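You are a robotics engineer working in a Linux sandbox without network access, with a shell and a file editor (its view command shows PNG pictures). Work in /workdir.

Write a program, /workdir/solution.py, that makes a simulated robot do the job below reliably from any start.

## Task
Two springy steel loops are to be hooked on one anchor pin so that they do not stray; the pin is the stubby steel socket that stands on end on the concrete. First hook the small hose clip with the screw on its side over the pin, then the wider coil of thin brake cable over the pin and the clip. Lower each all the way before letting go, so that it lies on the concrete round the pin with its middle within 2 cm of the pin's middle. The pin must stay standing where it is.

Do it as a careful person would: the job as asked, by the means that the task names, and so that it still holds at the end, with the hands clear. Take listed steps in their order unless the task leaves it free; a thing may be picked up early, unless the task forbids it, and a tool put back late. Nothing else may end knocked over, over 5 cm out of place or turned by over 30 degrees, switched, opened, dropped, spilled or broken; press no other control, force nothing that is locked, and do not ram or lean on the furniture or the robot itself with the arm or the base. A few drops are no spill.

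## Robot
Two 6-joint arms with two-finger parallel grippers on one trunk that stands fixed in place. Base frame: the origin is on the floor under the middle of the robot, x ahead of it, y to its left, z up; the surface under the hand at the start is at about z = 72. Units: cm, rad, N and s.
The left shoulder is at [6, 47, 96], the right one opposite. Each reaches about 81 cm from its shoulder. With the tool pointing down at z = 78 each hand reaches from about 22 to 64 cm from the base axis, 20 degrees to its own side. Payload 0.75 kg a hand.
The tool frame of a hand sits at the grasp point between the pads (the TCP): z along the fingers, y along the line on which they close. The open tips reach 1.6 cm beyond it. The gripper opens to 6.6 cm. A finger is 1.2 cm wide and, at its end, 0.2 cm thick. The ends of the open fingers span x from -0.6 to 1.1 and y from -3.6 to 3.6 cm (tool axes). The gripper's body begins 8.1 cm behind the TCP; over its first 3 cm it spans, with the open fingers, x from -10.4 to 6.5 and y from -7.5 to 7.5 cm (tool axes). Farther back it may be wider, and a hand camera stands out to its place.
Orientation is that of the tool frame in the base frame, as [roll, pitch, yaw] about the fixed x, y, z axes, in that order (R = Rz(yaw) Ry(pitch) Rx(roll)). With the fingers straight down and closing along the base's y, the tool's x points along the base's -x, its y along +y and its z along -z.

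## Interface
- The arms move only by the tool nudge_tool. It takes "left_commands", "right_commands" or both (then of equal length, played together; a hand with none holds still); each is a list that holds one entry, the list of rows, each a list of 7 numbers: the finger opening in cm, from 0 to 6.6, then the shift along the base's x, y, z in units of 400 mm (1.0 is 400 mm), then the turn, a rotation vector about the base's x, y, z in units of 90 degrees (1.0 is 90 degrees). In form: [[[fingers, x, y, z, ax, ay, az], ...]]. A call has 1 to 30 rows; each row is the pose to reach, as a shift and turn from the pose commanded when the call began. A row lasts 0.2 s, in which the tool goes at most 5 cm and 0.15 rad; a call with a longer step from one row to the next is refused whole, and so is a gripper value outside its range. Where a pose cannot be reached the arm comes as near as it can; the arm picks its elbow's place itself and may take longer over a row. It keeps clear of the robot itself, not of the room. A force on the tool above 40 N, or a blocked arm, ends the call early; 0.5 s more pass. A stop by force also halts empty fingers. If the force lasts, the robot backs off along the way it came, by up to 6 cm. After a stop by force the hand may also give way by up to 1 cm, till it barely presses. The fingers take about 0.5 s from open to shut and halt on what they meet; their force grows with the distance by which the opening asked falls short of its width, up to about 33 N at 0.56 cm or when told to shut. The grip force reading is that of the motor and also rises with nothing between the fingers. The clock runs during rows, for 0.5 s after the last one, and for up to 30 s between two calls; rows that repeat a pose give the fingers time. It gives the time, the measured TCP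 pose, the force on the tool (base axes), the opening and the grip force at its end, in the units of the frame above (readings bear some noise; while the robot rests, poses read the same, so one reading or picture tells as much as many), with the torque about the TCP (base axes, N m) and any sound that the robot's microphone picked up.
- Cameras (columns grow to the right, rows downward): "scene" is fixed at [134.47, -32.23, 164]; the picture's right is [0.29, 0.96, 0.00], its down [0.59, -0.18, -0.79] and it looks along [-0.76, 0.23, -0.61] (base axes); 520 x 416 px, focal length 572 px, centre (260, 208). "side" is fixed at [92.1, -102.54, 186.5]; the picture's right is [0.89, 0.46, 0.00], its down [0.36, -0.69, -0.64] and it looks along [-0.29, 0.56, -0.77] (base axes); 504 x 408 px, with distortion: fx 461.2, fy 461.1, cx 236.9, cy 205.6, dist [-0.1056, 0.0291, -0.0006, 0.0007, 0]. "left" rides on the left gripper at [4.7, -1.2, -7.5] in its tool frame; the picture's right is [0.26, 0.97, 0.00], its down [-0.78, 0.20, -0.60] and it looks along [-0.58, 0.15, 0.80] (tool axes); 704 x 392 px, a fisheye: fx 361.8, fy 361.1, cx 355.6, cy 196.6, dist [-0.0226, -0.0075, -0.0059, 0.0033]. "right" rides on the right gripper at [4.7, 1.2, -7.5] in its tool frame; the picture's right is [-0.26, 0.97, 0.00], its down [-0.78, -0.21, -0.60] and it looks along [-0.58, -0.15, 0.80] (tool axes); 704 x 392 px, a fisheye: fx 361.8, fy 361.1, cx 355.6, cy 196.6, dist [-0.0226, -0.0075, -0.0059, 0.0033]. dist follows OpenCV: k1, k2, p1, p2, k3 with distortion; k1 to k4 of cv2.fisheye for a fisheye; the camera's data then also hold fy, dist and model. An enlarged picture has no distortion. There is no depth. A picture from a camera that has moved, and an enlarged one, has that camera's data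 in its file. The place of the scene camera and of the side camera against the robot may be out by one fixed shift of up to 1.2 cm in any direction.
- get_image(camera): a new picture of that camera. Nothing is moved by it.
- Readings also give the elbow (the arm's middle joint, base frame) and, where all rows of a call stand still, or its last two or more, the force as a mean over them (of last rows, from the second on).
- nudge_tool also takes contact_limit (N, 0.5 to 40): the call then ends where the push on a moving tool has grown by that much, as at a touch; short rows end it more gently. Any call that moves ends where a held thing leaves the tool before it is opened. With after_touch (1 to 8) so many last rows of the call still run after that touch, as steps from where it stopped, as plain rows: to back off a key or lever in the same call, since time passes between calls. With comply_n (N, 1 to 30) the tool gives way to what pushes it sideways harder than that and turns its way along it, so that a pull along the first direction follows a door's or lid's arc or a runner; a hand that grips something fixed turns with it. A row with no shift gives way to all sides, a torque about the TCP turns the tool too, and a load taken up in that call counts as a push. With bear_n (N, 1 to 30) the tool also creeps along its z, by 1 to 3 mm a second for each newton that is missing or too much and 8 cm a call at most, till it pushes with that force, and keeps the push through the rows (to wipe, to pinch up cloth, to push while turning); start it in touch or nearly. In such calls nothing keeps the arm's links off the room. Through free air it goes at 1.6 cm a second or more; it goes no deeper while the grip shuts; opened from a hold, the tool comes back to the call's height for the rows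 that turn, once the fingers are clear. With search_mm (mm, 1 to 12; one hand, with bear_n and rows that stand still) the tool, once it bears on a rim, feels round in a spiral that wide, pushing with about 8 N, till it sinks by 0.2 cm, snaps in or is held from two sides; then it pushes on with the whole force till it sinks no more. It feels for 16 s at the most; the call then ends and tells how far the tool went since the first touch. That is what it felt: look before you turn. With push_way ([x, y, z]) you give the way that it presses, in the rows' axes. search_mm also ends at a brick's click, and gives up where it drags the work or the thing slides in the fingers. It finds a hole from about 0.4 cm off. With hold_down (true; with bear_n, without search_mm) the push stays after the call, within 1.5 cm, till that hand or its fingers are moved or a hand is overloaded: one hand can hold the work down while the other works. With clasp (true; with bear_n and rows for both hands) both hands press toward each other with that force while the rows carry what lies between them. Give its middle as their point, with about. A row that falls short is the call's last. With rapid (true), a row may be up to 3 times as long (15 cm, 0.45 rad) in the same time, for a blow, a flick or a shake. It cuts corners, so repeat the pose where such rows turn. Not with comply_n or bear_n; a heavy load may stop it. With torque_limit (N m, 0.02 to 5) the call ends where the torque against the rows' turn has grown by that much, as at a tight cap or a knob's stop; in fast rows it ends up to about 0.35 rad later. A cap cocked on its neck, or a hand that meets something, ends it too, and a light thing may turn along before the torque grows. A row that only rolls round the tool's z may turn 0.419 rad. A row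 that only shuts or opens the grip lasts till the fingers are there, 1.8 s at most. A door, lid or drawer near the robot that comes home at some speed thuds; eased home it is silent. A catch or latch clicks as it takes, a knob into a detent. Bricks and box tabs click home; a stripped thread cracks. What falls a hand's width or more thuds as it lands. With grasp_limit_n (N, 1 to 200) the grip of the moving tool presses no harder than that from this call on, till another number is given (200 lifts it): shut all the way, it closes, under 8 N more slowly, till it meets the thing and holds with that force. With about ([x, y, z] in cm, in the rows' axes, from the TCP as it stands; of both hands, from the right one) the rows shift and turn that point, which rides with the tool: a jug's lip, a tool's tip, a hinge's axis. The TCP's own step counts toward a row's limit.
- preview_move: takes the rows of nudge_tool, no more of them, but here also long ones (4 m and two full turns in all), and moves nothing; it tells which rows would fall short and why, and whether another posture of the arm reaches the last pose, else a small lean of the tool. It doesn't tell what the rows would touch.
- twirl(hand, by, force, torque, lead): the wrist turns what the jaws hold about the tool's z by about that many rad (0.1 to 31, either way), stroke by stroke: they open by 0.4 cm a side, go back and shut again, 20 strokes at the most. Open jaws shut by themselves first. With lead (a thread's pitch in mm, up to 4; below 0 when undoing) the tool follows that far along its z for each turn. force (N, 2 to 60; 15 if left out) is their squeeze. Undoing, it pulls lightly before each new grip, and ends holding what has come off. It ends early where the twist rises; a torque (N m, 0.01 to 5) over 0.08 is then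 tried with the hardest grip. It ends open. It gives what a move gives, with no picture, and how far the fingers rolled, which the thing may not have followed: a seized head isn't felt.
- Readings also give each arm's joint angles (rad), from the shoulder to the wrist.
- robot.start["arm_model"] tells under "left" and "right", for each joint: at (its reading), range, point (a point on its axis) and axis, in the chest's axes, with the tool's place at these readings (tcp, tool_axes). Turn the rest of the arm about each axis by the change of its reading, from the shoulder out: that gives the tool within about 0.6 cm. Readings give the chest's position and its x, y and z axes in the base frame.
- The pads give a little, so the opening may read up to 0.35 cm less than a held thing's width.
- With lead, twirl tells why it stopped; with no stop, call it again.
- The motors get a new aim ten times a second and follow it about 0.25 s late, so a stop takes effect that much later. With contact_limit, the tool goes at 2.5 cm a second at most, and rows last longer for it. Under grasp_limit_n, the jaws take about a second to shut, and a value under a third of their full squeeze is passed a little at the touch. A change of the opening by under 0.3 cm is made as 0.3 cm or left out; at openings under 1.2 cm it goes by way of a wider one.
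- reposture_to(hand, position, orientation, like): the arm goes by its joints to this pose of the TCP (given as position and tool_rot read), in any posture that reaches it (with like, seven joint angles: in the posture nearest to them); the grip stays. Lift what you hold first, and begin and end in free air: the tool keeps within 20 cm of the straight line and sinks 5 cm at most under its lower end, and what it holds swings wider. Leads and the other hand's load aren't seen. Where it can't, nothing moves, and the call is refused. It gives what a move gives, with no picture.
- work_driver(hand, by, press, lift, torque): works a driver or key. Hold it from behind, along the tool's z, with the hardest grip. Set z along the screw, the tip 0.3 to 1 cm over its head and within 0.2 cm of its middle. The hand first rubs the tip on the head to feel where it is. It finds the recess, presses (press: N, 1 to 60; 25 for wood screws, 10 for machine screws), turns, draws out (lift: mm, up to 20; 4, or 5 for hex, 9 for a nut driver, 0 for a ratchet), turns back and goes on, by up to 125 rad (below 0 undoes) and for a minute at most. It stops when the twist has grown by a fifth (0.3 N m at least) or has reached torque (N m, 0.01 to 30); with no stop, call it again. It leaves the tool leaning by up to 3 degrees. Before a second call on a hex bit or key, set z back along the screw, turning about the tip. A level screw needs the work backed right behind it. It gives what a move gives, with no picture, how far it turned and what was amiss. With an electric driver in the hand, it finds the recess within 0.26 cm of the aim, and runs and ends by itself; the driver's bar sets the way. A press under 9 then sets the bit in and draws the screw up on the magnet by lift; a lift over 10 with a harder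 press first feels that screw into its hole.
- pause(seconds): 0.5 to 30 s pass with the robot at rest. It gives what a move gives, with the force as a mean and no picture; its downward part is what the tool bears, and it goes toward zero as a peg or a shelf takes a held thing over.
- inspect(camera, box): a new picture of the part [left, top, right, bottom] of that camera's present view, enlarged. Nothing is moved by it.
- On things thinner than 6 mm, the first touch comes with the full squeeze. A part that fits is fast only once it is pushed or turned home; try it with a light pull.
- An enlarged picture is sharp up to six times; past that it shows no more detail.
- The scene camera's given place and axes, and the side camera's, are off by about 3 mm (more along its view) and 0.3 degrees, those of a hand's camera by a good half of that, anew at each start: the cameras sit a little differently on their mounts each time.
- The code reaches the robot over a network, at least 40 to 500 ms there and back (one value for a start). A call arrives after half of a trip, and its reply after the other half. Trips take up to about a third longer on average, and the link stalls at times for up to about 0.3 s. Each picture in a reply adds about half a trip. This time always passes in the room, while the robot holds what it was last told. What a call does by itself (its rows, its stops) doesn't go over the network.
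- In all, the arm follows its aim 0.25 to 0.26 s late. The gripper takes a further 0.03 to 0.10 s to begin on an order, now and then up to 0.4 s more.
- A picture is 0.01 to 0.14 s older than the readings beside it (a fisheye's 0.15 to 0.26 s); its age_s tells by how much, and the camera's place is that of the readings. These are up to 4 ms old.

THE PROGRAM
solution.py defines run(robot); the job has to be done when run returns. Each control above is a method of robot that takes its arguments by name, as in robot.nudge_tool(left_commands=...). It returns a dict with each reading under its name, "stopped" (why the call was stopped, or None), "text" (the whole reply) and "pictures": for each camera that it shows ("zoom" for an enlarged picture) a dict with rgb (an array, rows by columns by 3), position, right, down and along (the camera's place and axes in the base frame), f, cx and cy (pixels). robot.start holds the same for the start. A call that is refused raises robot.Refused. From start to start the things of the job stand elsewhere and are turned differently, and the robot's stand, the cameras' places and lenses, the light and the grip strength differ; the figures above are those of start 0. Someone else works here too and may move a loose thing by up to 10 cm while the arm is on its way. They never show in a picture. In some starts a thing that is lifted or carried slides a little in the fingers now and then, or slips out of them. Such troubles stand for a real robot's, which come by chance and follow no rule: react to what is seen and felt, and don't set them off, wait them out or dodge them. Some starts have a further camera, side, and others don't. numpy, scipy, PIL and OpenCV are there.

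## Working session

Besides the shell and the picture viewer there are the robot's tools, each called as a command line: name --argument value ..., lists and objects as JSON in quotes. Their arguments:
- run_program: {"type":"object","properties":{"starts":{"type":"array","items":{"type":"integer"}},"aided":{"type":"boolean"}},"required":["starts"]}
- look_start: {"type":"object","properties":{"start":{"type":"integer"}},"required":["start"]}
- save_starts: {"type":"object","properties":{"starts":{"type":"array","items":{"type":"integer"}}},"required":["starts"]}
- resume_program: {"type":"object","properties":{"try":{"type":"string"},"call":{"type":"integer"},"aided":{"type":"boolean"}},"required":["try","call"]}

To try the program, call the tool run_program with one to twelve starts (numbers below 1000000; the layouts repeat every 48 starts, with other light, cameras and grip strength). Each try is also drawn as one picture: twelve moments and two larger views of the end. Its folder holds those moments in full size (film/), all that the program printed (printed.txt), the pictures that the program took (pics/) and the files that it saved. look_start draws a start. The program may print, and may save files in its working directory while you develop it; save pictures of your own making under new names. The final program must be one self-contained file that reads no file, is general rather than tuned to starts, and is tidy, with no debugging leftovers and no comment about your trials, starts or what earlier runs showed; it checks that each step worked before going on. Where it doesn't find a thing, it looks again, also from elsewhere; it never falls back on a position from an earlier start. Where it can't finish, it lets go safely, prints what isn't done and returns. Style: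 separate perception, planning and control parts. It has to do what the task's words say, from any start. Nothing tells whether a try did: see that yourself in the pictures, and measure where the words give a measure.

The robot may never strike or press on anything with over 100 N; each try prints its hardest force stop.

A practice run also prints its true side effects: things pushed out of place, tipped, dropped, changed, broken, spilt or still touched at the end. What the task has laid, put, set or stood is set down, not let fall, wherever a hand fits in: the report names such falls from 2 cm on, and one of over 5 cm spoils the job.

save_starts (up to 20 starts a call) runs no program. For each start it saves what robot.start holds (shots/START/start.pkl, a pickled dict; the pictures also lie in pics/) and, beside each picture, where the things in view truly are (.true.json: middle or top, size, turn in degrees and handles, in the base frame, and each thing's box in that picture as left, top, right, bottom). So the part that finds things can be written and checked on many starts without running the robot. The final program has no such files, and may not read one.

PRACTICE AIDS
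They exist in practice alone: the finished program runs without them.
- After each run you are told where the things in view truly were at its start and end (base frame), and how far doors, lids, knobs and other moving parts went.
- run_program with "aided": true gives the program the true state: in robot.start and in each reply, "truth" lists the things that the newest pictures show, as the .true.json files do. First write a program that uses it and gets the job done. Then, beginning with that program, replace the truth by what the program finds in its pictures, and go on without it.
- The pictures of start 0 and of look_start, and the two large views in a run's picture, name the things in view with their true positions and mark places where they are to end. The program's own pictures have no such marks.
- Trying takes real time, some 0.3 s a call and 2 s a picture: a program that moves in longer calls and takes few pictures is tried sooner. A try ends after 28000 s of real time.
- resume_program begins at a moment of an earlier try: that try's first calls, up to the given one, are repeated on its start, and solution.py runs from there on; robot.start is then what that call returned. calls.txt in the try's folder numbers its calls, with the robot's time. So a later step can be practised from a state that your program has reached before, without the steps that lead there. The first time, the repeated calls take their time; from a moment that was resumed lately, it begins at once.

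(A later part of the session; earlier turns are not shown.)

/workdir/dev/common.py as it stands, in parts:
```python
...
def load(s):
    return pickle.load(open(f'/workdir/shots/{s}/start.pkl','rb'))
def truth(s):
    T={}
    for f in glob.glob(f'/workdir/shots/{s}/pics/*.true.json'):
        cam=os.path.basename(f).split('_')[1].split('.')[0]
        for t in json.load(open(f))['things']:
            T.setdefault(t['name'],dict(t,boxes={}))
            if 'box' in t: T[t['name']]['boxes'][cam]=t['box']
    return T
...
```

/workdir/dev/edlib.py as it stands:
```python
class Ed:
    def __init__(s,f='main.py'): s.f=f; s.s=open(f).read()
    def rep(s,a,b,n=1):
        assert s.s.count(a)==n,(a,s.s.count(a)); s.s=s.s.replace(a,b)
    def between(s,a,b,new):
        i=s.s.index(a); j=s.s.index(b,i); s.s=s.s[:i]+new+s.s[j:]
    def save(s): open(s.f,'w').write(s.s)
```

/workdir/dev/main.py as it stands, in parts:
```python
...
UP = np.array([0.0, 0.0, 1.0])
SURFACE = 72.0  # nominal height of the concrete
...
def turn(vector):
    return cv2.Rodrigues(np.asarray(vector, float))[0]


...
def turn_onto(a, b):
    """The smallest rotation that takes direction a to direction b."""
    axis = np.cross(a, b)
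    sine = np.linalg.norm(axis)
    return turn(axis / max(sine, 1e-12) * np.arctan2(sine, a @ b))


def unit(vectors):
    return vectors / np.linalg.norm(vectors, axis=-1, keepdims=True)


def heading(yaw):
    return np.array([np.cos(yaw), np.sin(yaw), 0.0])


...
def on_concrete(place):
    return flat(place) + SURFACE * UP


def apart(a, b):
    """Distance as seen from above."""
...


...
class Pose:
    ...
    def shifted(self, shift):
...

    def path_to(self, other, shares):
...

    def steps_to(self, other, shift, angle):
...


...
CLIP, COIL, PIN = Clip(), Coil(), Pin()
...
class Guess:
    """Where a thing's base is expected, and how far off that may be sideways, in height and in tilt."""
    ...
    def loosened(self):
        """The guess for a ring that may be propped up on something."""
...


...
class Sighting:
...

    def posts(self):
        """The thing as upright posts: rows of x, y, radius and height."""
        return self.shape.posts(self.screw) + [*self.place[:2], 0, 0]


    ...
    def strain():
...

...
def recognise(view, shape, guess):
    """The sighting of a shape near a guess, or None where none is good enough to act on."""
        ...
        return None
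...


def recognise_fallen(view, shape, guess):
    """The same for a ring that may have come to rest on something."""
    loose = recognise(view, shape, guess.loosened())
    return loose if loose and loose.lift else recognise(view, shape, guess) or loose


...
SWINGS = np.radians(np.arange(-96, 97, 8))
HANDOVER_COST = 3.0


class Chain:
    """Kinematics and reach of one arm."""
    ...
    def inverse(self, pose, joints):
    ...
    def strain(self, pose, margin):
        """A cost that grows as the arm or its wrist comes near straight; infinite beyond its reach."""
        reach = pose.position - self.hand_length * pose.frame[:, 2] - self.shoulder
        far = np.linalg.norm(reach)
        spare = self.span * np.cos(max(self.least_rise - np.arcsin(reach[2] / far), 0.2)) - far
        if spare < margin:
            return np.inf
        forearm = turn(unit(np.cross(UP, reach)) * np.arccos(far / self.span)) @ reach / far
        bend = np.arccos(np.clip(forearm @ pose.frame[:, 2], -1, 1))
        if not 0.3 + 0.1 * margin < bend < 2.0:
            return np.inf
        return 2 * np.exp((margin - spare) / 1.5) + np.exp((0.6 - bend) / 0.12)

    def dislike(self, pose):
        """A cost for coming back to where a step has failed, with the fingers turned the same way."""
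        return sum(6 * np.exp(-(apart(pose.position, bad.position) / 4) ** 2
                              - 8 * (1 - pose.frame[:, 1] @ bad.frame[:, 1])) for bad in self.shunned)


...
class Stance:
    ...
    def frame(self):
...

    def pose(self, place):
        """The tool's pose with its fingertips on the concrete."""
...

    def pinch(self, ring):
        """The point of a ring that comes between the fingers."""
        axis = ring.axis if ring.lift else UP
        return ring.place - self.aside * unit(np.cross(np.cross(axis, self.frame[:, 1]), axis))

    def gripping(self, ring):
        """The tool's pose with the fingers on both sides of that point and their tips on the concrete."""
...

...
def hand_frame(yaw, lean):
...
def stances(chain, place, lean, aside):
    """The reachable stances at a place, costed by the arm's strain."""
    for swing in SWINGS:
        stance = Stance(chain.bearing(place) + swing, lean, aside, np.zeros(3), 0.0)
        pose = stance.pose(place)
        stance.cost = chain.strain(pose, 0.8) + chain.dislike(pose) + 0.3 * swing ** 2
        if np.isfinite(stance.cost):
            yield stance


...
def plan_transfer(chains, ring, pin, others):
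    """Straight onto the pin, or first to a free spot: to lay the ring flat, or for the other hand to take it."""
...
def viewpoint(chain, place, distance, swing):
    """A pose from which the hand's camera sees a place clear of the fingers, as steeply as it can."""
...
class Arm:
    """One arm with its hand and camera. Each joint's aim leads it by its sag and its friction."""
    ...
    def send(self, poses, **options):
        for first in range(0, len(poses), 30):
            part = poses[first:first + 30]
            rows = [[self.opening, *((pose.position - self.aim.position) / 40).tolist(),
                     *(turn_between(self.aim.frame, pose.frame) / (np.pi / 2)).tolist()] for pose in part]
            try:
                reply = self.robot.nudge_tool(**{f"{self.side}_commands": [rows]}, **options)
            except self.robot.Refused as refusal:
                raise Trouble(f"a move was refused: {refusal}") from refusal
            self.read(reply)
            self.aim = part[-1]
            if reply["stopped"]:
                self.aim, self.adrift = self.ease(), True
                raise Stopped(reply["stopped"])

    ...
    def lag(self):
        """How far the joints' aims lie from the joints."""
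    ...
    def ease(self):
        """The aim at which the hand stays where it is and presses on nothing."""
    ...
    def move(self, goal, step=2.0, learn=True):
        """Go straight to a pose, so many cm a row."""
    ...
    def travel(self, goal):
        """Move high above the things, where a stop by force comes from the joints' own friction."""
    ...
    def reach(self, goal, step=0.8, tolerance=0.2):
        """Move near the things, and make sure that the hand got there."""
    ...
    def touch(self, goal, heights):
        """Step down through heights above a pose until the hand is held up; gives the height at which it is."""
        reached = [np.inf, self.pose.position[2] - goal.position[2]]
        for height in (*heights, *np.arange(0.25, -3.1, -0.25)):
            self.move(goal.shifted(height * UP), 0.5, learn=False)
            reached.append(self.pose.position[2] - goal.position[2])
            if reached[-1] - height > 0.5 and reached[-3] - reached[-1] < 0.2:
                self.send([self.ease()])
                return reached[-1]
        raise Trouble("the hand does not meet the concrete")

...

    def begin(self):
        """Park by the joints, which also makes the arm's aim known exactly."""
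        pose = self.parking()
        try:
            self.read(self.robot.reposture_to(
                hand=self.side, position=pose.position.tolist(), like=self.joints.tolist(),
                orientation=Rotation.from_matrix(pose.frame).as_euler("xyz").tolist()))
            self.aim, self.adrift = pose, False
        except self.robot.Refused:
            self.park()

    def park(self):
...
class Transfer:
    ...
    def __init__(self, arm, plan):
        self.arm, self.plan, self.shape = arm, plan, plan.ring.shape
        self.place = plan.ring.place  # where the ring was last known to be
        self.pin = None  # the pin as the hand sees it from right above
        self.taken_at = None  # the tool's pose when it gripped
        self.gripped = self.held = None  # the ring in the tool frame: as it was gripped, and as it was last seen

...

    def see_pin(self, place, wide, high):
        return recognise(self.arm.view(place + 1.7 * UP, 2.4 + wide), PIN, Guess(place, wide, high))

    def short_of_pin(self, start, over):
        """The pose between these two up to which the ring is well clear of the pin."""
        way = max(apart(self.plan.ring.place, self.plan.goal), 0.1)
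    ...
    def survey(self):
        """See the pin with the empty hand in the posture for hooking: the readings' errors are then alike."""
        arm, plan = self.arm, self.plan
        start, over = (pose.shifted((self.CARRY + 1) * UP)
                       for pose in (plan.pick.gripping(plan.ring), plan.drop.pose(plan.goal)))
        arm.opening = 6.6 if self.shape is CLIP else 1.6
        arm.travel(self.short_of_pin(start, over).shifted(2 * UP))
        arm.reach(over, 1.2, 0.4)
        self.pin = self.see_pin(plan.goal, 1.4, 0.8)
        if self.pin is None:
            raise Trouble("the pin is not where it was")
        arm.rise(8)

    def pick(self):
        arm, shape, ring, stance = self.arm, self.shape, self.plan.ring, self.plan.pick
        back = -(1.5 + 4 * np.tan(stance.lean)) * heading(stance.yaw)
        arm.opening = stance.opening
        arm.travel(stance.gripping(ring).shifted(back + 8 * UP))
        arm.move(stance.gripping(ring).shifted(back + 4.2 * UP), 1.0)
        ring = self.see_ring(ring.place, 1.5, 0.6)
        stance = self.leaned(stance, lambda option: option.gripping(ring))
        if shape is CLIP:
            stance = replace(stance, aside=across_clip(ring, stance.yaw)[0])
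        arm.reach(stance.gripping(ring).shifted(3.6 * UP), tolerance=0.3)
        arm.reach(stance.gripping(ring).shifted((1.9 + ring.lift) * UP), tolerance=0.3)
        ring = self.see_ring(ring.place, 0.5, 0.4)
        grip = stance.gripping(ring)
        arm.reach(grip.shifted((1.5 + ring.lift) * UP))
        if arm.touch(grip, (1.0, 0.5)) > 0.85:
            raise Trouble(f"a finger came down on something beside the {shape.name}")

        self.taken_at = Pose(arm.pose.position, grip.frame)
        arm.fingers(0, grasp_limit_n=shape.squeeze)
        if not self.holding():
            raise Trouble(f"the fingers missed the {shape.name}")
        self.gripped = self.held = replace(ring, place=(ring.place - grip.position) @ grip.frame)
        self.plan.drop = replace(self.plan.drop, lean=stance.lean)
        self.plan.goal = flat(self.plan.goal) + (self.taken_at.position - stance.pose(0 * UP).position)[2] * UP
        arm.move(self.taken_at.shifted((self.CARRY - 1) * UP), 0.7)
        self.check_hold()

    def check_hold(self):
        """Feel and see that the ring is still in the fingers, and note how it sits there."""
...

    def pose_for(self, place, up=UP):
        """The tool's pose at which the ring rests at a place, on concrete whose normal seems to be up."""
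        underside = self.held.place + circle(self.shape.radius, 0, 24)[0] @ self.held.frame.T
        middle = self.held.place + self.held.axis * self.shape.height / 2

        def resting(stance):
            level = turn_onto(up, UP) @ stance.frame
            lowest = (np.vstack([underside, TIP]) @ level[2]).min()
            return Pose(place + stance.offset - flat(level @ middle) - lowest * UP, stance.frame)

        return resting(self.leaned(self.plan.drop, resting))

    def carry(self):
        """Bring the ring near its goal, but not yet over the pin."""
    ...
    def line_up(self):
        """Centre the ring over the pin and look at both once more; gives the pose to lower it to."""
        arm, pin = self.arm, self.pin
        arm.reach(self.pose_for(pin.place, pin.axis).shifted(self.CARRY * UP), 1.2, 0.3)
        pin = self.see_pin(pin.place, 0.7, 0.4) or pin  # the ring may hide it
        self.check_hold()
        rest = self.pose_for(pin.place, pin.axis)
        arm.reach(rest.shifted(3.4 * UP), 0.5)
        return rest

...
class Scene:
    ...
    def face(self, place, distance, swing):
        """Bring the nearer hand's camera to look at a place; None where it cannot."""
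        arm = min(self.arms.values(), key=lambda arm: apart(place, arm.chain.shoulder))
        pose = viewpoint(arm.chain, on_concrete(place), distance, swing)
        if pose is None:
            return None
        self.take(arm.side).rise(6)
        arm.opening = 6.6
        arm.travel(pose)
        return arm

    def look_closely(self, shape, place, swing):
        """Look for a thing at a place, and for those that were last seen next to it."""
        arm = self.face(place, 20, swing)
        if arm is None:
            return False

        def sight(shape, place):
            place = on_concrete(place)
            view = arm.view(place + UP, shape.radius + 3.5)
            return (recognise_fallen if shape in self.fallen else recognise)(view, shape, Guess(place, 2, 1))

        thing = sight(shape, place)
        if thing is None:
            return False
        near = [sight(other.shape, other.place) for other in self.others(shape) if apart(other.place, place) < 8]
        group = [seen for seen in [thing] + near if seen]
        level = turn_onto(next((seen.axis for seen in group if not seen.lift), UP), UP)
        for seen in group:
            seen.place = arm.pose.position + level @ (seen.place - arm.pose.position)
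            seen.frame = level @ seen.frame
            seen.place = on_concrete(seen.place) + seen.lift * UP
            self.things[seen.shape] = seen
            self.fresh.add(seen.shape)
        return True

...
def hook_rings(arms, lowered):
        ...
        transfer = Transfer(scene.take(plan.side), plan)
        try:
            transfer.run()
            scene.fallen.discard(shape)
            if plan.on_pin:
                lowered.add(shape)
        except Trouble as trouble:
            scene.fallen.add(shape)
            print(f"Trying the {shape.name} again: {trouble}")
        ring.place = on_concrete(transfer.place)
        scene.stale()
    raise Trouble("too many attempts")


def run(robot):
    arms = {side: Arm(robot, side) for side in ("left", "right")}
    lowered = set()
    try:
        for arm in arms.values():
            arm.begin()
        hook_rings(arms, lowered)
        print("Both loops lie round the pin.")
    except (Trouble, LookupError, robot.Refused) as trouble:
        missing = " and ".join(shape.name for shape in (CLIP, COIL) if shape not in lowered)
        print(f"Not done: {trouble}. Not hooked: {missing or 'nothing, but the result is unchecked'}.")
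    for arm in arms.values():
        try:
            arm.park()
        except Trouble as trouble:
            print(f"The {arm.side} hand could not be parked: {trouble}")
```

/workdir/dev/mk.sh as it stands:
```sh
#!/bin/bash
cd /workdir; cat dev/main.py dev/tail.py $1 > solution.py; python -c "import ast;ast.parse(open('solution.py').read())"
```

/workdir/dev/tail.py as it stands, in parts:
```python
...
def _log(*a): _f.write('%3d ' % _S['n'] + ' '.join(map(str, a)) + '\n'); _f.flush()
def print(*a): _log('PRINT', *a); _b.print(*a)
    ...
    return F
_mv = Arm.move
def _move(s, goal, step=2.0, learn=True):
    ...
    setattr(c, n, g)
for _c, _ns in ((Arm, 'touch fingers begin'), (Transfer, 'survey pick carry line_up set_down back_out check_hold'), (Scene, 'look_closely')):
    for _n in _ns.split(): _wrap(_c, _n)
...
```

```bash
cd /workdir/dev; cat > e.py <<'EOF'
from edlib import Ed
e=Ed()
e.rep('''    loose = recognise(view, shape, guess.loosened())
    return loose if loose and loose.lift else recognise(view, shape, guess) or loose
''','''    loose, lying = recognise(view, shape, guess.loosened()), recognise(view, shape, guess)
    return loose if not lying or loose and loose.lift and loose.merit > lying.merit - 0.05 else lying
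''')
e.rep('''    def posts(self):
        """The thing as upright''','''    def levelled(self, pivot, up):
        """The sighting, turned about a point so that what seemed to be up is up."""
        level = turn_onto(up, UP)
        return replace(self, place=pivot + level @ (self.place - pivot), frame=level @ self.frame)

    def posts(self):
        """The thing as upright''')
e.between('''        level = turn_onto(next((seen.axis''','''            self.things[seen.shape] = seen''','''        up = next((seen.axis for seen in group if not seen.lift), UP)
        for seen in (seen.levelled(arm.pose.position, up) for seen in group):
            seen.place = on_concrete(seen.place) + seen.lift * UP
''')
e.between('''        forearm = turn(unit(np.cross(UP, reach))''','''        return 2 * np.exp((margin''','''        hinge = unit(np.cross(UP, reach))
        forearm = turn(hinge * np.arccos(far / self.span)) @ reach / far
        wrist = np.cross(forearm, pose.frame[:, 2])
        bend, roll = np.arctan2(wrist @ hinge, forearm @ pose.frame[:, 2]), np.arccos(unit(wrist) @ pose.frame[:, 1])
        if not 0.3 + 0.1 * margin < bend < 2.0 or roll > 2.6:
            return np.inf
''')
e.rep('''    def dislike(self, pose):''','''    def sunk(self, pose, depth):
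        """The pose after the shoulder alone has lowered it by so much."""
        lever = pose.position - self.shoulder
        spin = turn(np.cross(UP, lever) * depth / apart(pose.position, self.shoulder) ** 2)
        return Pose(self.shoulder + spin @ lever, spin @ pose.frame)

    def dislike(self, pose):''')
e.rep('''    def pinch(self, ring):''','''    def above(self, pose, height):
        """A pose above this one, and so far back that the camera sees what the fingers are to reach."""
        return pose.shifted(height * UP - (1.5 + 4 * np.tan(self.lean)) * heading(self.yaw))

    def pinch(self, ring):''')
e.rep('''        if np.isfinite(stance.cost):
            yield stance''','''        if np.isfinite(stance.cost + chain.strain(stance.above(pose, 8), 0.0)):
            yield stance''')
e.rep('''        back = -(1.5 + 4 * np.tan(stance.lean)) * heading(stance.yaw)
''','')
e.rep("arm.travel(stance.gripping(ring).shifted(back + 8 * UP))","arm.travel(stance.above(stance.gripping(ring), 8))")
e.rep("arm.move(stance.gripping(ring).shifted(back + 4.2 * UP), 1.0)","arm.move(stance.above(stance.gripping(ring), 4.2), 1.0)")
e.rep('''            if reply["stopped"]:
                self.aim, self.adrift = self.ease(), True
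                raise''','''            if reply["stopped"] or "out of reach" in reply["text"]:
                self.aim, self.adrift = self.ease(), True
            if reply["stopped"]:
                raise''')
e.rep('''            self.move(goal.shifted(height * UP), 0.5, learn=False)
''','''            self.move(self.chain.sunk(goal.shifted(max(height, 0) * UP), max(-height, 0)), 0.5, learn=False)
''')
e.rep("reached[-3] - reached[-1] < 0.2:","np.ptp(reached[-3:]) < 0.2:")
e.rep('''    def begin(self):
        """Park by the joints, which also makes the arm's aim known exactly."""''','''    def home(self):
        """Park by the joints, which also makes the arm's aim known exactly."""''')
e.rep("self.aim, self.adrift = pose, False\n","self.aim, self.adrift, self.bias = pose, False, np.zeros(6)\n")
e.rep("arm.begin()","arm.home()")
e.rep('''            print(f"Trying the {shape.name} again: {trouble}")
''','''            print(f"Trying the {shape.name} again: {trouble}")
            transfer.arm.park()
            transfer.arm.home()
''')
e.rep('''        pose = viewpoint(arm.chain, on_concrete(place), distance, swing)
''','''        pose = viewpoint(arm.chain, np.array([max(place[0], NEAREST), place[1], SURFACE]), distance, swing)
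''')
e.rep('''HANDOVER_COST = 3.0
''','''HANDOVER_COST = 3.0
NEAREST = 27.0  # a hand that looks at places nearer than this comes too close to the robot's body
''')
# the pin as seen by the hand
e.rep('''        self.pin = None  # the pin as the hand sees it from right above
''','''        self.pin, self.up = None, UP  # the pin, and the way that it seems to point, as seen from right above
''')
e.rep('''    def see_pin(self, place, wide, high):
        return recognise(self.arm.view(place + 1.7 * UP, 2.4 + wide), PIN, Guess(place, wide, high))
''','''    def see_pin(self, place, wide, high):
        pin = recognise(self.arm.view(place + 1.7 * UP, 2.4 + wide), PIN, Guess(place, wide, high))
        if pin:
            self.pin, self.up = pin.levelled(self.arm.pose.position, pin.axis), pin.axis
''')
e.rep("        self.pin = self.see_pin(plan.goal, 1.4, 0.8)\n","        self.see_pin(plan.goal, 1.4, 0.8)\n")
e.between('''        arm, pin = self.arm, self.pin
''','''        return rest

''','''        self.arm.reach(self.pose_for(self.pin.place).shifted(self.CARRY * UP), 1.2, 0.3)
        self.see_pin(self.pin.place, 0.7, 0.4)
        self.check_hold()
        rest = self.pose_for(self.pin.place)
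        self.arm.reach(rest.shifted(3.4 * UP), 0.5)
''')
e.rep('''    def pose_for(self, place, up=UP):
        """The tool's pose at which the ring rests at a place, on concrete whose normal seems to be up."""''','''    def pose_for(self, place):
        """The tool's pose at which the ring rests at a place."""''')
e.rep("level = turn_onto(up, UP) @ stance.frame","level = turn_onto(self.up, UP) @ stance.frame")
e.save()
e=Ed('tail.py')
e.rep("'touch fingers begin'","'touch fingers home'")
e.rep("_mv = Arm.move","""_sd = Arm.send
def _send(s, poses, **o):
    p = s.pose; _sd(s, poses, **o)
    if len(poses) == 1 or poses[0] is poses[-1] and len(poses) == 4: _log('  still', s.pose.position - p.position, 'F', _S['last'][s.side + '_wrist_force'], 'lag', s.lag() * 100, 'bias', s.bias * 100)
Arm.send = _send
_mv = Arm.move""")
e.save()
EOF
python e.py && ./mk.sh
cat > pathsim.py <<'EOF'
from common import *
import main as M, sys, time
np.set_printoptions(precision=2,suppress=True,linewidth=200)
rng=np.random.default_rng(int(sys.argv[1])); shove=int(sys.argv[1])>0
def walk(ch,poses):
    q=ch.readings.copy(); p=ch.tool; Q=[]
    for k,g in enumerate(poses):
        for x in p.path_to(g,np.linspace(0,1,p.steps_to(g,2,.1)+1)[1:]):
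            q=ch.inverse(x,q)
            if k: Q.append(q)
        p=g
    Q=np.array(Q); return np.array([Q[:,1].max(),Q[:,2].min(),Q[:,2].max(),abs(Q[:,3]).max(),Q[:,4].min(),Q[:,4].max(),abs(Q[:,5]).max()])
for s in range(48):
    st=load(s); T=truth(s); ch={h:M.Chain(st,h) for h in ('left','right')}
    def S(shape,n): c=np.array(T[n]['centre']); c[2]=72; return M.Sighting(shape,c,np.eye(3),1,np.radians(T[n]['yaw']-90))
    clip,coil,pin=S(M.CLIP,'hose clip'),S(M.COIL,'coiled brake cable'),S(M.PIN,'socket')
    if shove:
        for r in (clip,coil):
            for _ in range(50):
                c=r.place+rng.uniform(5,10)*M.heading(rng.uniform(0,7))
                if 26<c[0]<58 and all(M.apart(c,o.place)>9 for o in (clip,coil,pin) if o is not r): r.place=c; break
    line='%2d'%s; bad=False
    for ring,others in ((clip,[coil,pin]),(coil,[clip,pin])):
        for k in range(3):
            try: p=M.plan_transfer(ch,ring,pin,others)
            except M.Trouble as t: line+=' FAIL %s'%ring.place; bad=True; break
            c=ch[p.side]; o=np.sign(c.shoulder[1]); park=M.Pose(np.array([32,33*o,95.]),M.hand_frame(-.5*o,0))
            g,d=p.pick.gripping(ring),p.drop.pose(p.goal); U=M.UP
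            view=M.viewpoint(c,ring.place,20,0) or park
            r=walk(c,[park,view]+([d.shifted(7*U),d.shifted(5*U),d.shifted(8*U)] if p.on_pin else [])+[p.pick.above(g,8),p.pick.above(g,4.2),g.shifted(3.6*U),g,g.shifted(4*U),d.shifted(4*U),d,d.shifted(7*U),park])
            b=r[0]>1.2 or r[1]<.4 or r[2]>2.95 or r[3]>1.5 or r[4]<.28 or r[5]>2.15 or r[6]>2.8; bad|=b
            line+=' | %s%s L%2.0f c%.1f %s'%(p.side[0],'' if p.on_pin else ' RELAY',np.degrees(p.pick.lean),p.cost,r if b else '')
            ring.place=p.goal+p.drop.offset; ring.screw+=p.drop.yaw-p.pick.yaw
            if p.on_pin: break
    if bad or not shove: print(line,flush=True)
EOF
(python pathsim.py 0 > p0.txt &  python pathsim.py 1 > p1.txt; wait); cat p0.txt; echo; cat p1.txt
```

```text
 0 | l L 7 c1.9  | r RELAY L 0 c1.4  | l L 7 c3.9 
 1 | l L10 c1.8  | r L21 c6.6 
 2 | l L 7 c1.4  | r L 0 c4.4 
 3 | l L28 c4.8  | l L28 c8.3 
 4 | l L14 c1.9  | r RELAY L 0 c1.3  | l L10 c4.9 
 5 | l L21 c2.8  | r L 0 c4.0 
 6 | l L21 c3.3  | r RELAY L 0 c1.2  | l L21 c6.2 
 7 | l L 0 c2.9  | r L24 c6.2 
 8 | l L 7 c1.3  | r L 0 c4.1 
 9 | l L 7 c3.6  | r L28 c7.0 
10 | l L 7 c2.4  | r L28 c7.2 
11 | r L21 c3.4  | r L 0 c4.5 
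12 | l L18 c2.3  | r RELAY L 0 c1.2  | l L10 c4.6 
13 | l L 4 c2.3  | r L 0 c3.6 
14 | l L18 c3.0  | l L24 c6.9 
15 | l L 0 c1.4  | r L18 c5.7 
16 | r L24 c7.1  | r L21 c7.1 
17 | l RELAY L 0 c1.6  | r L21 c2.8  | r L21 c6.1 
18 | l L10 c1.4  | r L 0 c4.7 
19 | l L21 c3.2  | r L 0 c4.4 
20 | l L32 c6.5  | l L28 c7.5 
21 | l L21 c6.7  | l L21 c6.7 
22 | l L32 c6.2  | l L32 c9.4 
23 | l L18 c2.7  | r L 0 c4.5 
24 | l L14 c2.5  | r L18 c5.7 
25 | l L 0 c1.2  | r L28 c7.3 
26 | l L28 c7.9  | r L32 c8.9 
27 | l L 0 c1.2  | l L21 c6.4 
28 | l L 0 c1.6  | r RELAY L 0 c1.7  | l L 4 c3.6 
29 | l L21 c3.0  | l L21 c6.3 
30 | l L 0 c1.1  | r L18 c6.0 
31 | r L24 c4.0  | r L24 c6.5 
32 | l L35 c8.0  | r L28 c7.1 
33 | l L 0 c1.2  | r L 4 c4.8 
34 | l RELAY L 4 c1.1  | r L18 c2.8  | r L18 c5.4 
35 | l L14 c1.9  | r RELAY L 0 c1.7  | l L10 c4.4 
36 | l L21 c4.1  | r RELAY L 0 c1.2  | l L21 c6.2 
37 | l L38 c14.4  | r L28 c6.6 
38 | l L21 c3.2  | r L 0 c4.2 
39 | l L28 c4.7  | r L21 c6.6 
40 | l L24 c3.5  | r L21 c6.2 
41 | l L 0 c1.4  | l L 0 c3.7 
42 | l L21 c5.5  | r RELAY L 4 c1.2  | l L21 c6.0 
43 | l L24 c3.6  | r L18 c5.5 
44 | l L 0 c1.1  | r L 0 c4.3 
45 | l RELAY L10 c4.2  | r L35 c8.1  | r L35 c10.6 
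46 | l L 0 c1.0  | r L10 c4.2 
47 | l RELAY L 4 c1.0  | r L24 c3.6  | r L24 c6.6 
/workdir/dev/main.py:504: RuntimeWarning: invalid value encountered in arccos
  bend, roll = np.arctan2(wrist @ hinge, forearm @ pose.frame[:, 2]), np.arccos(unit(wrist) @ pose.frame[:, 1])
/workdir/dev/main.py:504: RuntimeWarning: invalid value encountered in arccos
  bend, roll = np.arctan2(wrist @ hinge, forearm @ pose.frame[:, 2]), np.arccos(unit(wrist) @ pose.frame[:, 1])
```

```bash
cd /workdir/dev; cat > e.py <<'EOF'
from edlib import Ed
e=Ed()
e.rep('''        bend, roll = np.arctan2(wrist @ hinge, forearm @ pose.frame[:, 2]), np.arccos(unit(wrist) @ pose.frame[:, 1])
        if not 0.3 + 0.1 * margin < bend < 2.0 or roll > 2.6:
''','''        bend = np.arctan2(wrist @ hinge, forearm @ pose.frame[:, 2])
        if not 0.3 + 0.1 * margin < bend < 2.0 or unit(wrist) @ pose.frame[:, 1] < np.cos(2.6):
''')
e.rep('"""A cost that grows as the arm or its wrist comes near straight; infinite beyond its reach."""','"""A cost that grows as the arm or its wrist comes near straight; infinite beyond their ranges."""')
e.save()
EOF
python e.py && ./mk.sh
```

```text
(no output)
```

run_program --starts '[26,4,20,45,37,22,3,17]' --aided true

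```text
start 26: the program ran to its end; ended at 497 s after 252 calls; force stops 0; side effects: none; picture: runs/014_start26/film.png
truly, at the start (base frame, cm): hose clip middle [29.9, 24.6, 72.6], turned -126.0 degrees; concrete work stage top [60.0, 17.0, 72.0], turned -90.0 degrees; coiled brake cable middle [44.9, -11.7, 72.2], turned -23.0 degrees; socket middle [54.7, 1.7, 73.4], turned -90.0 degrees; 13 mm spanner middle [59.1, -24.0, 72.3], turned -177.0 degrees; pliers handle middle [61.8, -17.0, 72.6], turned to 0.0 degrees (shut 0.0, open 28.0); pliers handle middle [62.7, -11.4, 72.5], turned to 0.0 degrees (shut 0.0, open 28.0); red pliers middle [62.3, -19.2, 72.6], turned 2.0 degrees; black pliers middle [62.5, -12.5, 72.5], turned 10.0 degrees; screwdriver middle [65.8, 26.1, 72.8], turned -152.0 degrees; open tin middle [28.0, -44.0, 75.7], turned -90.0 degrees; 22 mm washer middle [71.2, 30.4, 72.1], turned -90.0 degrees; freewheel middle [74.8, -20.9, 73.9], turned -80.0 degrees; steel pin middle [67.9, 10.1, 72.3], turned -177.0 degrees; 10 mm spanner middle [73.0, 17.8, 72.3], turned 152.0 degrees; crank dust cap middle [75.0, 20.0, 72.4], turned -90.0 degrees
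truly, at the end (base frame, cm): hose clip middle [54.5, 1.9, 72.6], turned -5.0 degrees; concrete work stage top [60.0, 17.0, 72.0], turned -90.0 degrees; coiled brake cable middle [55.5, 1.5, 72.2], turned 55.0 degrees; open tin middle [28.0, -44.0, 75.7], turned -90.0 degrees; pedal middle [36.3, -59.1, 73.0], turned -10.0 degrees; pedal platform middle [36.0, -60.4, 73.0], turned to 0.0 degrees (shut 0.0, open 360.0); 13 mm spanner middle [59.1, -24.0, 72.3], turned -177.0 degrees; screwdriver middle [65.8, 26.1, 72.8], turned -152.0 degrees; red pliers middle [62.3, -19.2, 72.6], turned 2.0 degrees; pliers handle middle [61.8, -17.0, 72.6], turned to 0.0 degrees (shut 0.0, open 28.0); grease jar middle [67.6, -44.5, 77.3], turned -90.0 degrees; black pliers middle [62.5, -12.5, 72.5], turned 10.0 degrees; pliers handle middle [62.7, -11.4, 72.5], turned to 0.0 degrees (shut 0.0, open 28.0); socket middle [54.7, 1.7, 73.4], turned -90.0 degrees
truly, parts that move: pliers handle turns from 0 (shut) to 28 (open) degrees: 0 at the start, 0 to 0 on the way, 0 at the end; pliers handle turns from 0 (shut) to 28 (open) degrees: 0 at the start, 0 to 0 on the way, 0 at the end; pedal platform turns from 0 (shut) to 360 (open) degrees: 0 at the start, 0 to 0 on the way, 0 at the end; pliers handle turns from 0 (shut) to 28 (open) degrees: 0 at the start, 0 to 0 on the way, 0 at the end; sliding jaw slides from 0 (shut) to 30 (open) mm: 24 at the start, 24 to 24 on the way, 24 at the end
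Trying the hose clip again: the hose clip is not where it was
Trying the hose clip again: stopped in row 5 (left hand): the held thing left the tool; the commanded pose is now the measured one
Trying the coil of brake cable again: stopped in row 5 (left hand): the held thing left the tool; the commanded pose is now the measured one
Both loops lie round the pin.

start 4: the program ran to its end; ended at 311 s after 168 calls; force stops 0; side effects: none; picture: runs/014_start4/film.png
truly, at the start (base frame, cm): hose clip middle [41.6, 5.0, 72.6], turned 26.0 degrees; concrete work stage top [65.0, 12.0, 72.0], turned -90.0 degrees; coiled brake cable middle [42.9, -20.5, 72.2], turned -9.0 degrees; socket middle [53.1, 8.6, 73.4], turned -90.0 degrees; 13 mm spanner middle [64.1, -29.0, 72.3], turned -177.0 degrees; open tin middle [33.0, -49.0, 75.7], turned -90.0 degrees; red pliers middle [67.3, -24.2, 72.6], turned 2.0 degrees; pliers handle middle [66.8, -22.0, 72.6], turned to 0.0 degrees (shut 0.0, open 28.0); black pliers middle [67.5, -17.5, 72.5], turned 10.0 degrees; pliers handle middle [67.7, -16.4, 72.5], turned to 0.0 degrees (shut 0.0, open 28.0); screwdriver middle [70.8, 21.0, 72.8], turned -152.0 degrees; grease jar middle [72.6, -49.5, 77.3], turned -90.0 degrees; freewheel middle [79.8, -25.9, 73.9], turned -80.0 degrees; pedal middle [41.3, -64.1, 73.0], turned -10.0 degrees; steel pin middle [72.9, 5.1, 72.3], turned -177.0 degrees; claw hammer middle [79.0, -37.0, 73.2], turned -35.0 degrees
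truly, at the end (base frame, cm): hose clip middle [53.4, 8.5, 72.6], turned 76.0 degrees; concrete work stage top [65.0, 12.0, 72.0], turned -90.0 degrees; coiled brake cable middle [53.7, 8.8, 72.2], turned 93.0 degrees; open tin middle [33.0, -49.0, 75.7], turned -90.0 degrees; pedal middle [41.3, -64.1, 73.0], turned -10.0 degrees; socket middle [53.1, 8.6, 73.4], turned -90.0 degrees; 13 mm spanner middle [64.1, -29.0, 72.3], turned -177.0 degrees; pedal platform middle [41.0, -65.4, 73.0], turned to 0.0 degrees (shut 0.0, open 360.0); red pliers middle [67.3, -24.2, 72.6], turned 2.0 degrees; pliers handle middle [66.8, -22.0, 72.6], turned to 0.0 degrees (shut 0.0, open 28.0); screwdriver middle [70.8, 21.0, 72.8], turned -152.0 degrees
truly, parts that move: pliers handle turns from 0 (shut) to 28 (open) degrees: 0 at the start, 0 to 0 on the way, 0 at the end; pliers handle turns from 0 (shut) to 28 (open) degrees: 0 at the start, 0 to 0 on the way, 0 at the end; pedal platform turns from 0 (shut) to 360 (open) degrees: 0 at the start, 0 to 0 on the way, 0 at the end; pliers handle turns from 0 (shut) to 28 (open) degrees: 0 at the start, 0 to 0 on the way, 0 at the end
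Both loops lie round the pin.

start 20: the program ran to its end; ended at 305 s after 158 calls; force stops 0; side effects: none; picture: runs/014_start20/film.png
truly, at the start (base frame, cm): hose clip middle [37.8, 9.2, 72.6], turned 74.0 degrees; concrete work stage top [65.0, 12.0, 72.0], turned -90.0 degrees; coiled brake cable middle [42.4, -4.7, 72.2], turned 54.0 degrees; socket middle [57.6, 2.3, 73.4], turned -90.0 degrees; screwdriver middle [70.8, 21.0, 72.8], turned -152.0 degrees; steel pin middle [72.9, 5.1, 72.3], turned -177.0 degrees; 22 mm washer middle [76.2, 25.4, 72.1], turned -90.0 degrees; 10 mm spanner middle [78.0, 12.8, 72.3], turned 152.0 degrees; pliers handle middle [67.7, -16.4, 72.5], turned to 0.0 degrees (shut 0.0, open 28.0); 13 mm spanner middle [64.1, -29.0, 72.3], turned -177.0 degrees
truly, at the end (base frame, cm): hose clip middle [57.8, 1.9, 72.6], turned 29.0 degrees; concrete work stage top [65.0, 12.0, 72.0], turned -90.0 degrees; coiled brake cable middle [57.6, 1.7, 72.2], turned 106.0 degrees; open tin middle [33.0, -49.0, 75.7], turned -90.0 degrees; pedal middle [41.3, -64.1, 73.0], turned -10.0 degrees; 13 mm spanner middle [64.1, -29.0, 72.3], turned -177.0 degrees; pedal platform middle [41.0, -65.4, 73.0], turned to 0.0 degrees (shut 0.0, open 360.0); red pliers middle [67.3, -24.2, 72.6], turned 2.0 degrees; pliers handle middle [66.8, -22.0, 72.6], turned to 0.0 degrees (shut 0.0, open 28.0); screwdriver middle [70.8, 21.0, 72.8], turned -152.0 degrees
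truly, parts that move: pliers handle turns from 0 (shut) to 28 (open) degrees: 0 at the start, 0 to 0 on the way, 0 at the end; pedal platform turns from 0 (shut) to 360 (open) degrees: 0 at the start, 0 to 0 on the way, 0 at the end; pliers handle turns from 0 (shut) to 28 (open) degrees: 0 at the start, 0 to 0 on the way, 0 at the end; pliers handle turns from 0 (shut) to 28 (open) degrees: 0 at the start, 0 to 0 on the way, 0 at the end
Trying the coil of brake cable again: stopped in row 6 (left hand): the held thing left the tool; the commanded pose is now the measured one
Both loops lie round the pin.

start 45: the program ran to its end; ended at 678 s after 316 calls; force stops 0; side effects: none; picture: runs/014_start45/film.png
truly, at the start (base frame, cm): hose clip middle [44.3, 26.6, 72.6], turned 48.0 degrees; concrete work stage top [60.0, 12.0, 72.0], turned -90.0 degrees; coiled brake cable middle [34.4, -4.6, 72.2], turned -17.0 degrees; socket middle [57.9, -0.7, 73.4], turned -90.0 degrees; screwdriver middle [65.8, 21.1, 72.8], turned -152.0 degrees; pliers handle middle [62.7, -16.4, 72.5], turned to 0.0 degrees (shut 0.0, open 28.0); black pliers middle [62.5, -17.5, 72.5], turned 10.0 degrees; pliers handle middle [61.8, -22.0, 72.6], turned to 0.0 degrees (shut 0.0, open 28.0); red pliers middle [62.3, -24.2, 72.6], turned 2.0 degrees; 13 mm spanner middle [59.1, -29.0, 72.3], turned -177.0 degrees; steel pin middle [67.9, 5.1, 72.3], turned -177.0 degrees; 22 mm washer middle [71.2, 25.4, 72.1], turned -90.0 degrees
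truly, at the end (base frame, cm): hose clip middle [58.0, -1.0, 72.6], turned 19.0 degrees; concrete work stage top [60.0, 12.0, 72.0], turned -90.0 degrees; coiled brake cable middle [57.8, -1.2, 72.2], turned -102.0 degrees; open tin middle [28.0, -49.0, 75.7], turned -90.0 degrees; 13 mm spanner middle [59.1, -29.0, 72.3], turned -177.0 degrees; pedal middle [36.3, -64.1, 73.0], turned -10.0 degrees; red pliers middle [62.3, -24.2, 72.6], turned 2.0 degrees; pliers handle middle [61.8, -22.0, 72.6], turned to 0.0 degrees (shut 0.0, open 28.0); pedal platform middle [36.0, -65.4, 73.0], turned to 0.0 degrees (shut 0.0, open 360.0); screwdriver middle [65.8, 21.1, 72.8], turned -152.0 degrees; black pliers middle [62.5, -17.5, 72.5], turned 10.0 degrees; pliers handle middle [62.7, -16.4, 72.5], turned to 0.0 degrees (shut 0.0, open 28.0); grease jar middle [67.6, -49.5, 77.3], turned -90.0 degrees
truly, parts that move: pliers handle turns from 0 (shut) to 28 (open) degrees: 0 at the start, 0 to 0 on the way, 0 at the end; pliers handle turns from 0 (shut) to 28 (open) degrees: 0 at the start, 0 to 0 on the way, 0 at the end; pedal platform turns from 0 (shut) to 360 (open) degrees: 0 at the start, 0 to 0 on the way, 0 at the end; pliers handle turns from 0 (shut) to 28 (open) degrees: 0 at the start, 0 to 0 on the way, 0 at the end; twist shifter turns from 0 (shut) to 100 (open) degrees: 0 at the start, 0 to 0 on the way, 0 at the end
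Trying the hose clip again: stopped in row 3 (left hand): the held thing left the tool; the commanded pose is now the measured one
Trying the hose clip again: stopped in row 5 (left hand): the held thing left the tool; the commanded pose is now the measured one
Trying the hose clip again: stopped in row 6 (left hand): the held thing left the tool; the commanded pose is now the measured one
Trying the hose clip again: stopped in row 7 (left hand): the held thing left the tool; the commanded pose is now the measured one
Trying the coil of brake cable again: the right hand stays 0.6 cm off its aim
Trying the coil of brake cable again: stopped in row 4 (right hand): the held thing left the tool; the commanded pose is now the measured one
Both loops lie round the pin.

start 37: the program ran to its end; ended at 96 s after 33 calls; force stops 0; side effects: none; picture: runs/014_start37/film.png
truly, at the start (base frame, cm): hose clip middle [57.8, 7.3, 72.6], turned 156.0 degrees; concrete work stage top [65.0, 12.0, 72.0], turned -90.0 degrees; coiled brake cable middle [35.6, -10.7, 72.2], turned -43.0 degrees; socket middle [56.3, -2.2, 73.4], turned -90.0 degrees; 13 mm spanner middle [64.1, -29.0, 72.3], turned -177.0 degrees; pliers handle middle [66.8, -22.0, 72.6], turned to 0.0 degrees (shut 0.0, open 28.0); pliers handle middle [67.7, -16.4, 72.5], turned to 0.0 degrees (shut 0.0, open 28.0); black pliers middle [67.5, -17.5, 72.5], turned 10.0 degrees; red pliers middle [67.3, -24.2, 72.6], turned 2.0 degrees; screwdriver middle [70.8, 21.0, 72.8], turned -152.0 degrees; open tin middle [33.0, -49.0, 75.7], turned -90.0 degrees; steel pin middle [72.9, 5.1, 72.3], turned -177.0 degrees
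truly, at the end (base frame, cm): hose clip middle [64.7, 1.0, 72.6], turned 129.0 degrees; concrete work stage top [65.0, 12.0, 72.0], turned -90.0 degrees; coiled brake cable middle [35.6, -10.7, 72.2], turned -43.0 degrees; open tin middle [33.0, -49.0, 75.7], turned -90.0 degrees; pedal middle [41.3, -64.1, 73.0], turned -10.0 degrees; 13 mm spanner middle [64.1, -29.0, 72.3], turned -177.0 degrees; pedal platform middle [41.0, -65.4, 73.0], turned to 0.0 degrees (shut 0.0, open 360.0); red pliers middle [67.3, -24.2, 72.6], turned 2.0 degrees; pliers handle middle [66.8, -22.0, 72.6], turned to 0.0 degrees (shut 0.0, open 28.0); screwdriver middle [70.8, 21.0, 72.8], turned -152.0 degrees; socket middle [56.3, -2.2, 73.4], turned -90.0 degrees
truly, parts that move: pliers handle turns from 0 (shut) to 28 (open) degrees: 0 at the start, 0 to 0 on the way, 0 at the end; pliers handle turns from 0 (shut) to 28 (open) degrees: 0 at the start, 0 to 0 on the way, 0 at the end; pedal platform turns from 0 (shut) to 360 (open) degrees: 0 at the start, 0 to 0 on the way, 0 at the end; pliers handle turns from 0 (shut) to 28 (open) degrees: 0 at the start, 0 to 0 on the way, 0 at the end
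Trying the hose clip again: the hose clip is not where it was
Not done: no hand can take the hose clip to the pin. Not hooked: hose clip and coil of brake cable.

start 22: the program ran to its end; ended at 292 s after 143 calls; force stops 0; side effects: none; picture: runs/014_start22/film.png
truly, at the start (base frame, cm): hose clip middle [45.6, 6.5, 72.6], turned 106.0 degrees; concrete work stage top [65.0, 12.0, 72.0], turned -90.0 degrees; coiled brake cable middle [44.1, -5.4, 72.2], turned 140.0 degrees; screwdriver middle [70.8, 21.0, 72.8], turned -152.0 degrees; socket middle [57.4, 1.3, 73.4], turned -90.0 degrees; 13 mm spanner middle [64.1, -29.0, 72.3], turned -177.0 degrees; pliers handle middle [66.8, -22.0, 72.6], turned to 0.0 degrees (shut 0.0, open 28.0); open tin middle [33.0, -49.0, 75.7], turned -90.0 degrees; red pliers middle [67.3, -24.2, 72.6], turned 2.0 degrees; pliers handle middle [67.7, -16.4, 72.5], turned to 0.0 degrees (shut 0.0, open 28.0); black pliers middle [67.5, -17.5, 72.5], turned 10.0 degrees; 22 mm washer middle [76.2, 25.4, 72.1], turned -90.0 degrees; steel pin middle [72.9, 5.1, 72.3], turned -177.0 degrees; 10 mm spanner middle [78.0, 12.8, 72.3], turned 152.0 degrees; crank dust cap middle [80.0, 15.0, 72.4], turned -90.0 degrees
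truly, at the end (base frame, cm): hose clip middle [57.7, 1.0, 72.6], turned 48.0 degrees; concrete work stage top [65.0, 12.0, 72.0], turned -90.0 degrees; coiled brake cable middle [58.2, 1.5, 72.2], turned 136.0 degrees; open tin middle [33.0, -49.0, 75.7], turned -90.0 degrees; pedal middle [41.3, -64.1, 73.0], turned -10.0 degrees; 13 mm spanner middle [64.1, -29.0, 72.3], turned -177.0 degrees; pedal platform middle [41.0, -65.4, 73.0], turned to 0.0 degrees (shut 0.0, open 360.0); red pliers middle [67.3, -24.2, 72.6], turned 2.0 degrees; pliers handle middle [66.8, -22.0, 72.6], turned to 0.0 degrees (shut 0.0, open 28.0); screwdriver middle [70.8, 21.0, 72.8], turned -152.0 degrees
truly, parts that move: pliers handle turns from 0 (shut) to 28 (open) degrees: 0 at the start, 0 to 0 on the way, 0 at the end; pliers handle turns from 0 (shut) to 28 (open) degrees: 0 at the start, 0 to 0 on the way, 0 at the end; pedal platform turns from 0 (shut) to 360 (open) degrees: 0 at the start, 0 to 0 on the way, 0 at the end; pliers handle turns from 0 (shut) to 28 (open) degrees: 0 at the start, 0 to 0 on the way, 0 at the end
Trying the coil of brake cable again: the coil of brake cable is not where it was
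Both loops lie round the pin.

start 3: the program ran to its end; ended at 434 s after 237 calls; force stops 0; side effects: none; picture: runs/014_start3/film.png
truly, at the start (base frame, cm): hose clip middle [58.2, 22.2, 72.6], turned 17.0 degrees; concrete work stage top [65.0, 12.0, 72.0], turned -90.0 degrees; coiled brake cable middle [38.5, -11.1, 72.2], turned 172.0 degrees; socket middle [60.2, 7.1, 73.4], turned -90.0 degrees; pliers handle middle [67.7, -16.4, 72.5], turned to 0.0 degrees (shut 0.0, open 28.0); black pliers middle [67.5, -17.5, 72.5], turned 10.0 degrees; pliers handle middle [66.8, -22.0, 72.6], turned to 0.0 degrees (shut 0.0, open 28.0); 13 mm spanner middle [64.1, -29.0, 72.3], turned -177.0 degrees; red pliers middle [67.3, -24.2, 72.6], turned 2.0 degrees; screwdriver middle [70.8, 21.0, 72.8], turned -152.0 degrees; steel pin middle [72.9, 5.1, 72.3], turned -177.0 degrees; open tin middle [33.0, -49.0, 75.7], turned -90.0 degrees
truly, at the end (base frame, cm): hose clip middle [60.5, 7.2, 72.6], turned 103.0 degrees; concrete work stage top [65.0, 12.0, 72.0], turned -90.0 degrees; coiled brake cable middle [59.6, 7.1, 72.2], turned -131.0 degrees; open tin middle [33.0, -49.0, 75.7], turned -90.0 degrees; pedal middle [41.3, -64.1, 73.0], turned -10.0 degrees; 13 mm spanner middle [64.1, -29.0, 72.3], turned -177.0 degrees; pedal platform middle [41.0, -65.4, 73.0], turned to 0.0 degrees (shut 0.0, open 360.0); red pliers middle [67.3, -24.2, 72.6], turned 2.0 degrees; pliers handle middle [66.8, -22.0, 72.6], turned to 0.0 degrees (shut 0.0, open 28.0); screwdriver middle [70.8, 21.0, 72.8], turned -152.0 degrees; socket middle [60.2, 7.1, 73.4], turned -90.0 degrees; black pliers middle [67.5, -17.5, 72.5], turned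 10.0 degrees
truly, parts that move: pliers handle turns from 0 (shut) to 28 (open) degrees: 0 at the start, 0 to 0 on the way, 0 at the end; pliers handle turns from 0 (shut) to 28 (open) degrees: 0 at the start, 0 to 0 on the way, 0 at the end; pedal platform turns from 0 (shut) to 360 (open) degrees: 0 at the start, 0 to 0 on the way, 0 at the end; pliers handle turns from 0 (shut) to 28 (open) degrees: 0 at the start, 0 to 0 on the way, 0 at the end
Trying the hose clip again: the hose clip is held up on its way down
Both loops lie round the pin.

start 17: the program ran to its end; ended at 348 s after 171 calls; force stops 0; side effects: none; picture: runs/014_start17/film.png
truly, at the start (base frame, cm): hose clip middle [36.2, 20.8, 72.6], turned -157.0 degrees; concrete work stage top [60.0, 12.0, 72.0], turned -90.0 degrees; coiled brake cable middle [40.1, -11.1, 72.2], turned 146.0 degrees; socket middle [55.7, -7.2, 73.4], turned -90.0 degrees; screwdriver middle [65.8, 21.0, 72.8], turned -152.0 degrees; pliers handle middle [62.7, -16.4, 72.5], turned to 0.0 degrees (shut 0.0, open 28.0); pliers handle middle [61.8, -22.0, 72.6], turned to 0.0 degrees (shut 0.0, open 28.0); black pliers middle [62.5, -17.5, 72.5], turned 10.0 degrees; 13 mm spanner middle [59.1, -29.0, 72.3], turned -177.0 degrees; red pliers middle [62.3, -24.2, 72.6], turned 2.0 degrees; steel pin middle [67.9, 5.1, 72.3], turned -177.0 degrees; open tin middle [28.0, -49.0, 75.7], turned -90.0 degrees
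truly, at the end (base frame, cm): hose clip middle [55.9, -7.1, 72.6], turned 114.0 degrees; concrete work stage top [60.0, 12.0, 72.0], turned -90.0 degrees; coiled brake cable middle [56.2, -7.5, 72.2], turned 76.0 degrees; open tin middle [28.0, -49.0, 75.7], turned -90.0 degrees; 13 mm spanner middle [59.1, -29.0, 72.3], turned -177.0 degrees; pedal middle [36.3, -64.1, 73.0], turned -10.0 degrees; red pliers middle [62.3, -24.2, 72.6], turned 2.0 degrees; pliers handle middle [61.8, -22.0, 72.6], turned to 0.0 degrees (shut 0.0, open 28.0); pedal platform middle [36.0, -65.4, 73.0], turned to 0.0 degrees (shut 0.0, open 360.0); screwdriver middle [65.8, 21.0, 72.8], turned -152.0 degrees; socket middle [55.7, -7.2, 73.4], turned -90.0 degrees; black pliers middle [62.5, -17.5, 72.5], turned 10.0 degrees; pliers handle middle [62.7, -16.4, 72.5], turned to 0.0 degrees (shut 0.0, open 28.0); grease jar middle [67.6, -49.5, 77.3], turned -90.0 degrees
truly, parts that move: pliers handle turns from 0 (shut) to 28 (open) degrees: 0 at the start, 0 to 0 on the way, 0 at the end; pliers handle turns from 0 (shut) to 28 (open) degrees: 0 at the start, 0 to 0 on the way, 0 at the end; pedal platform turns from 0 (shut) to 360 (open) degrees: 0 at the start, 0 to 0 on the way, 0 at the end; pliers handle turns from 0 (shut) to 28 (open) degrees: 0 at the start, 0 to 0 on the way, 0 at the end; sliding jaw slides from 0 (shut) to 30 (open) mm: 24 at the start, 24 to 24 on the way, 24 at the end
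Both loops lie round the pin.
```

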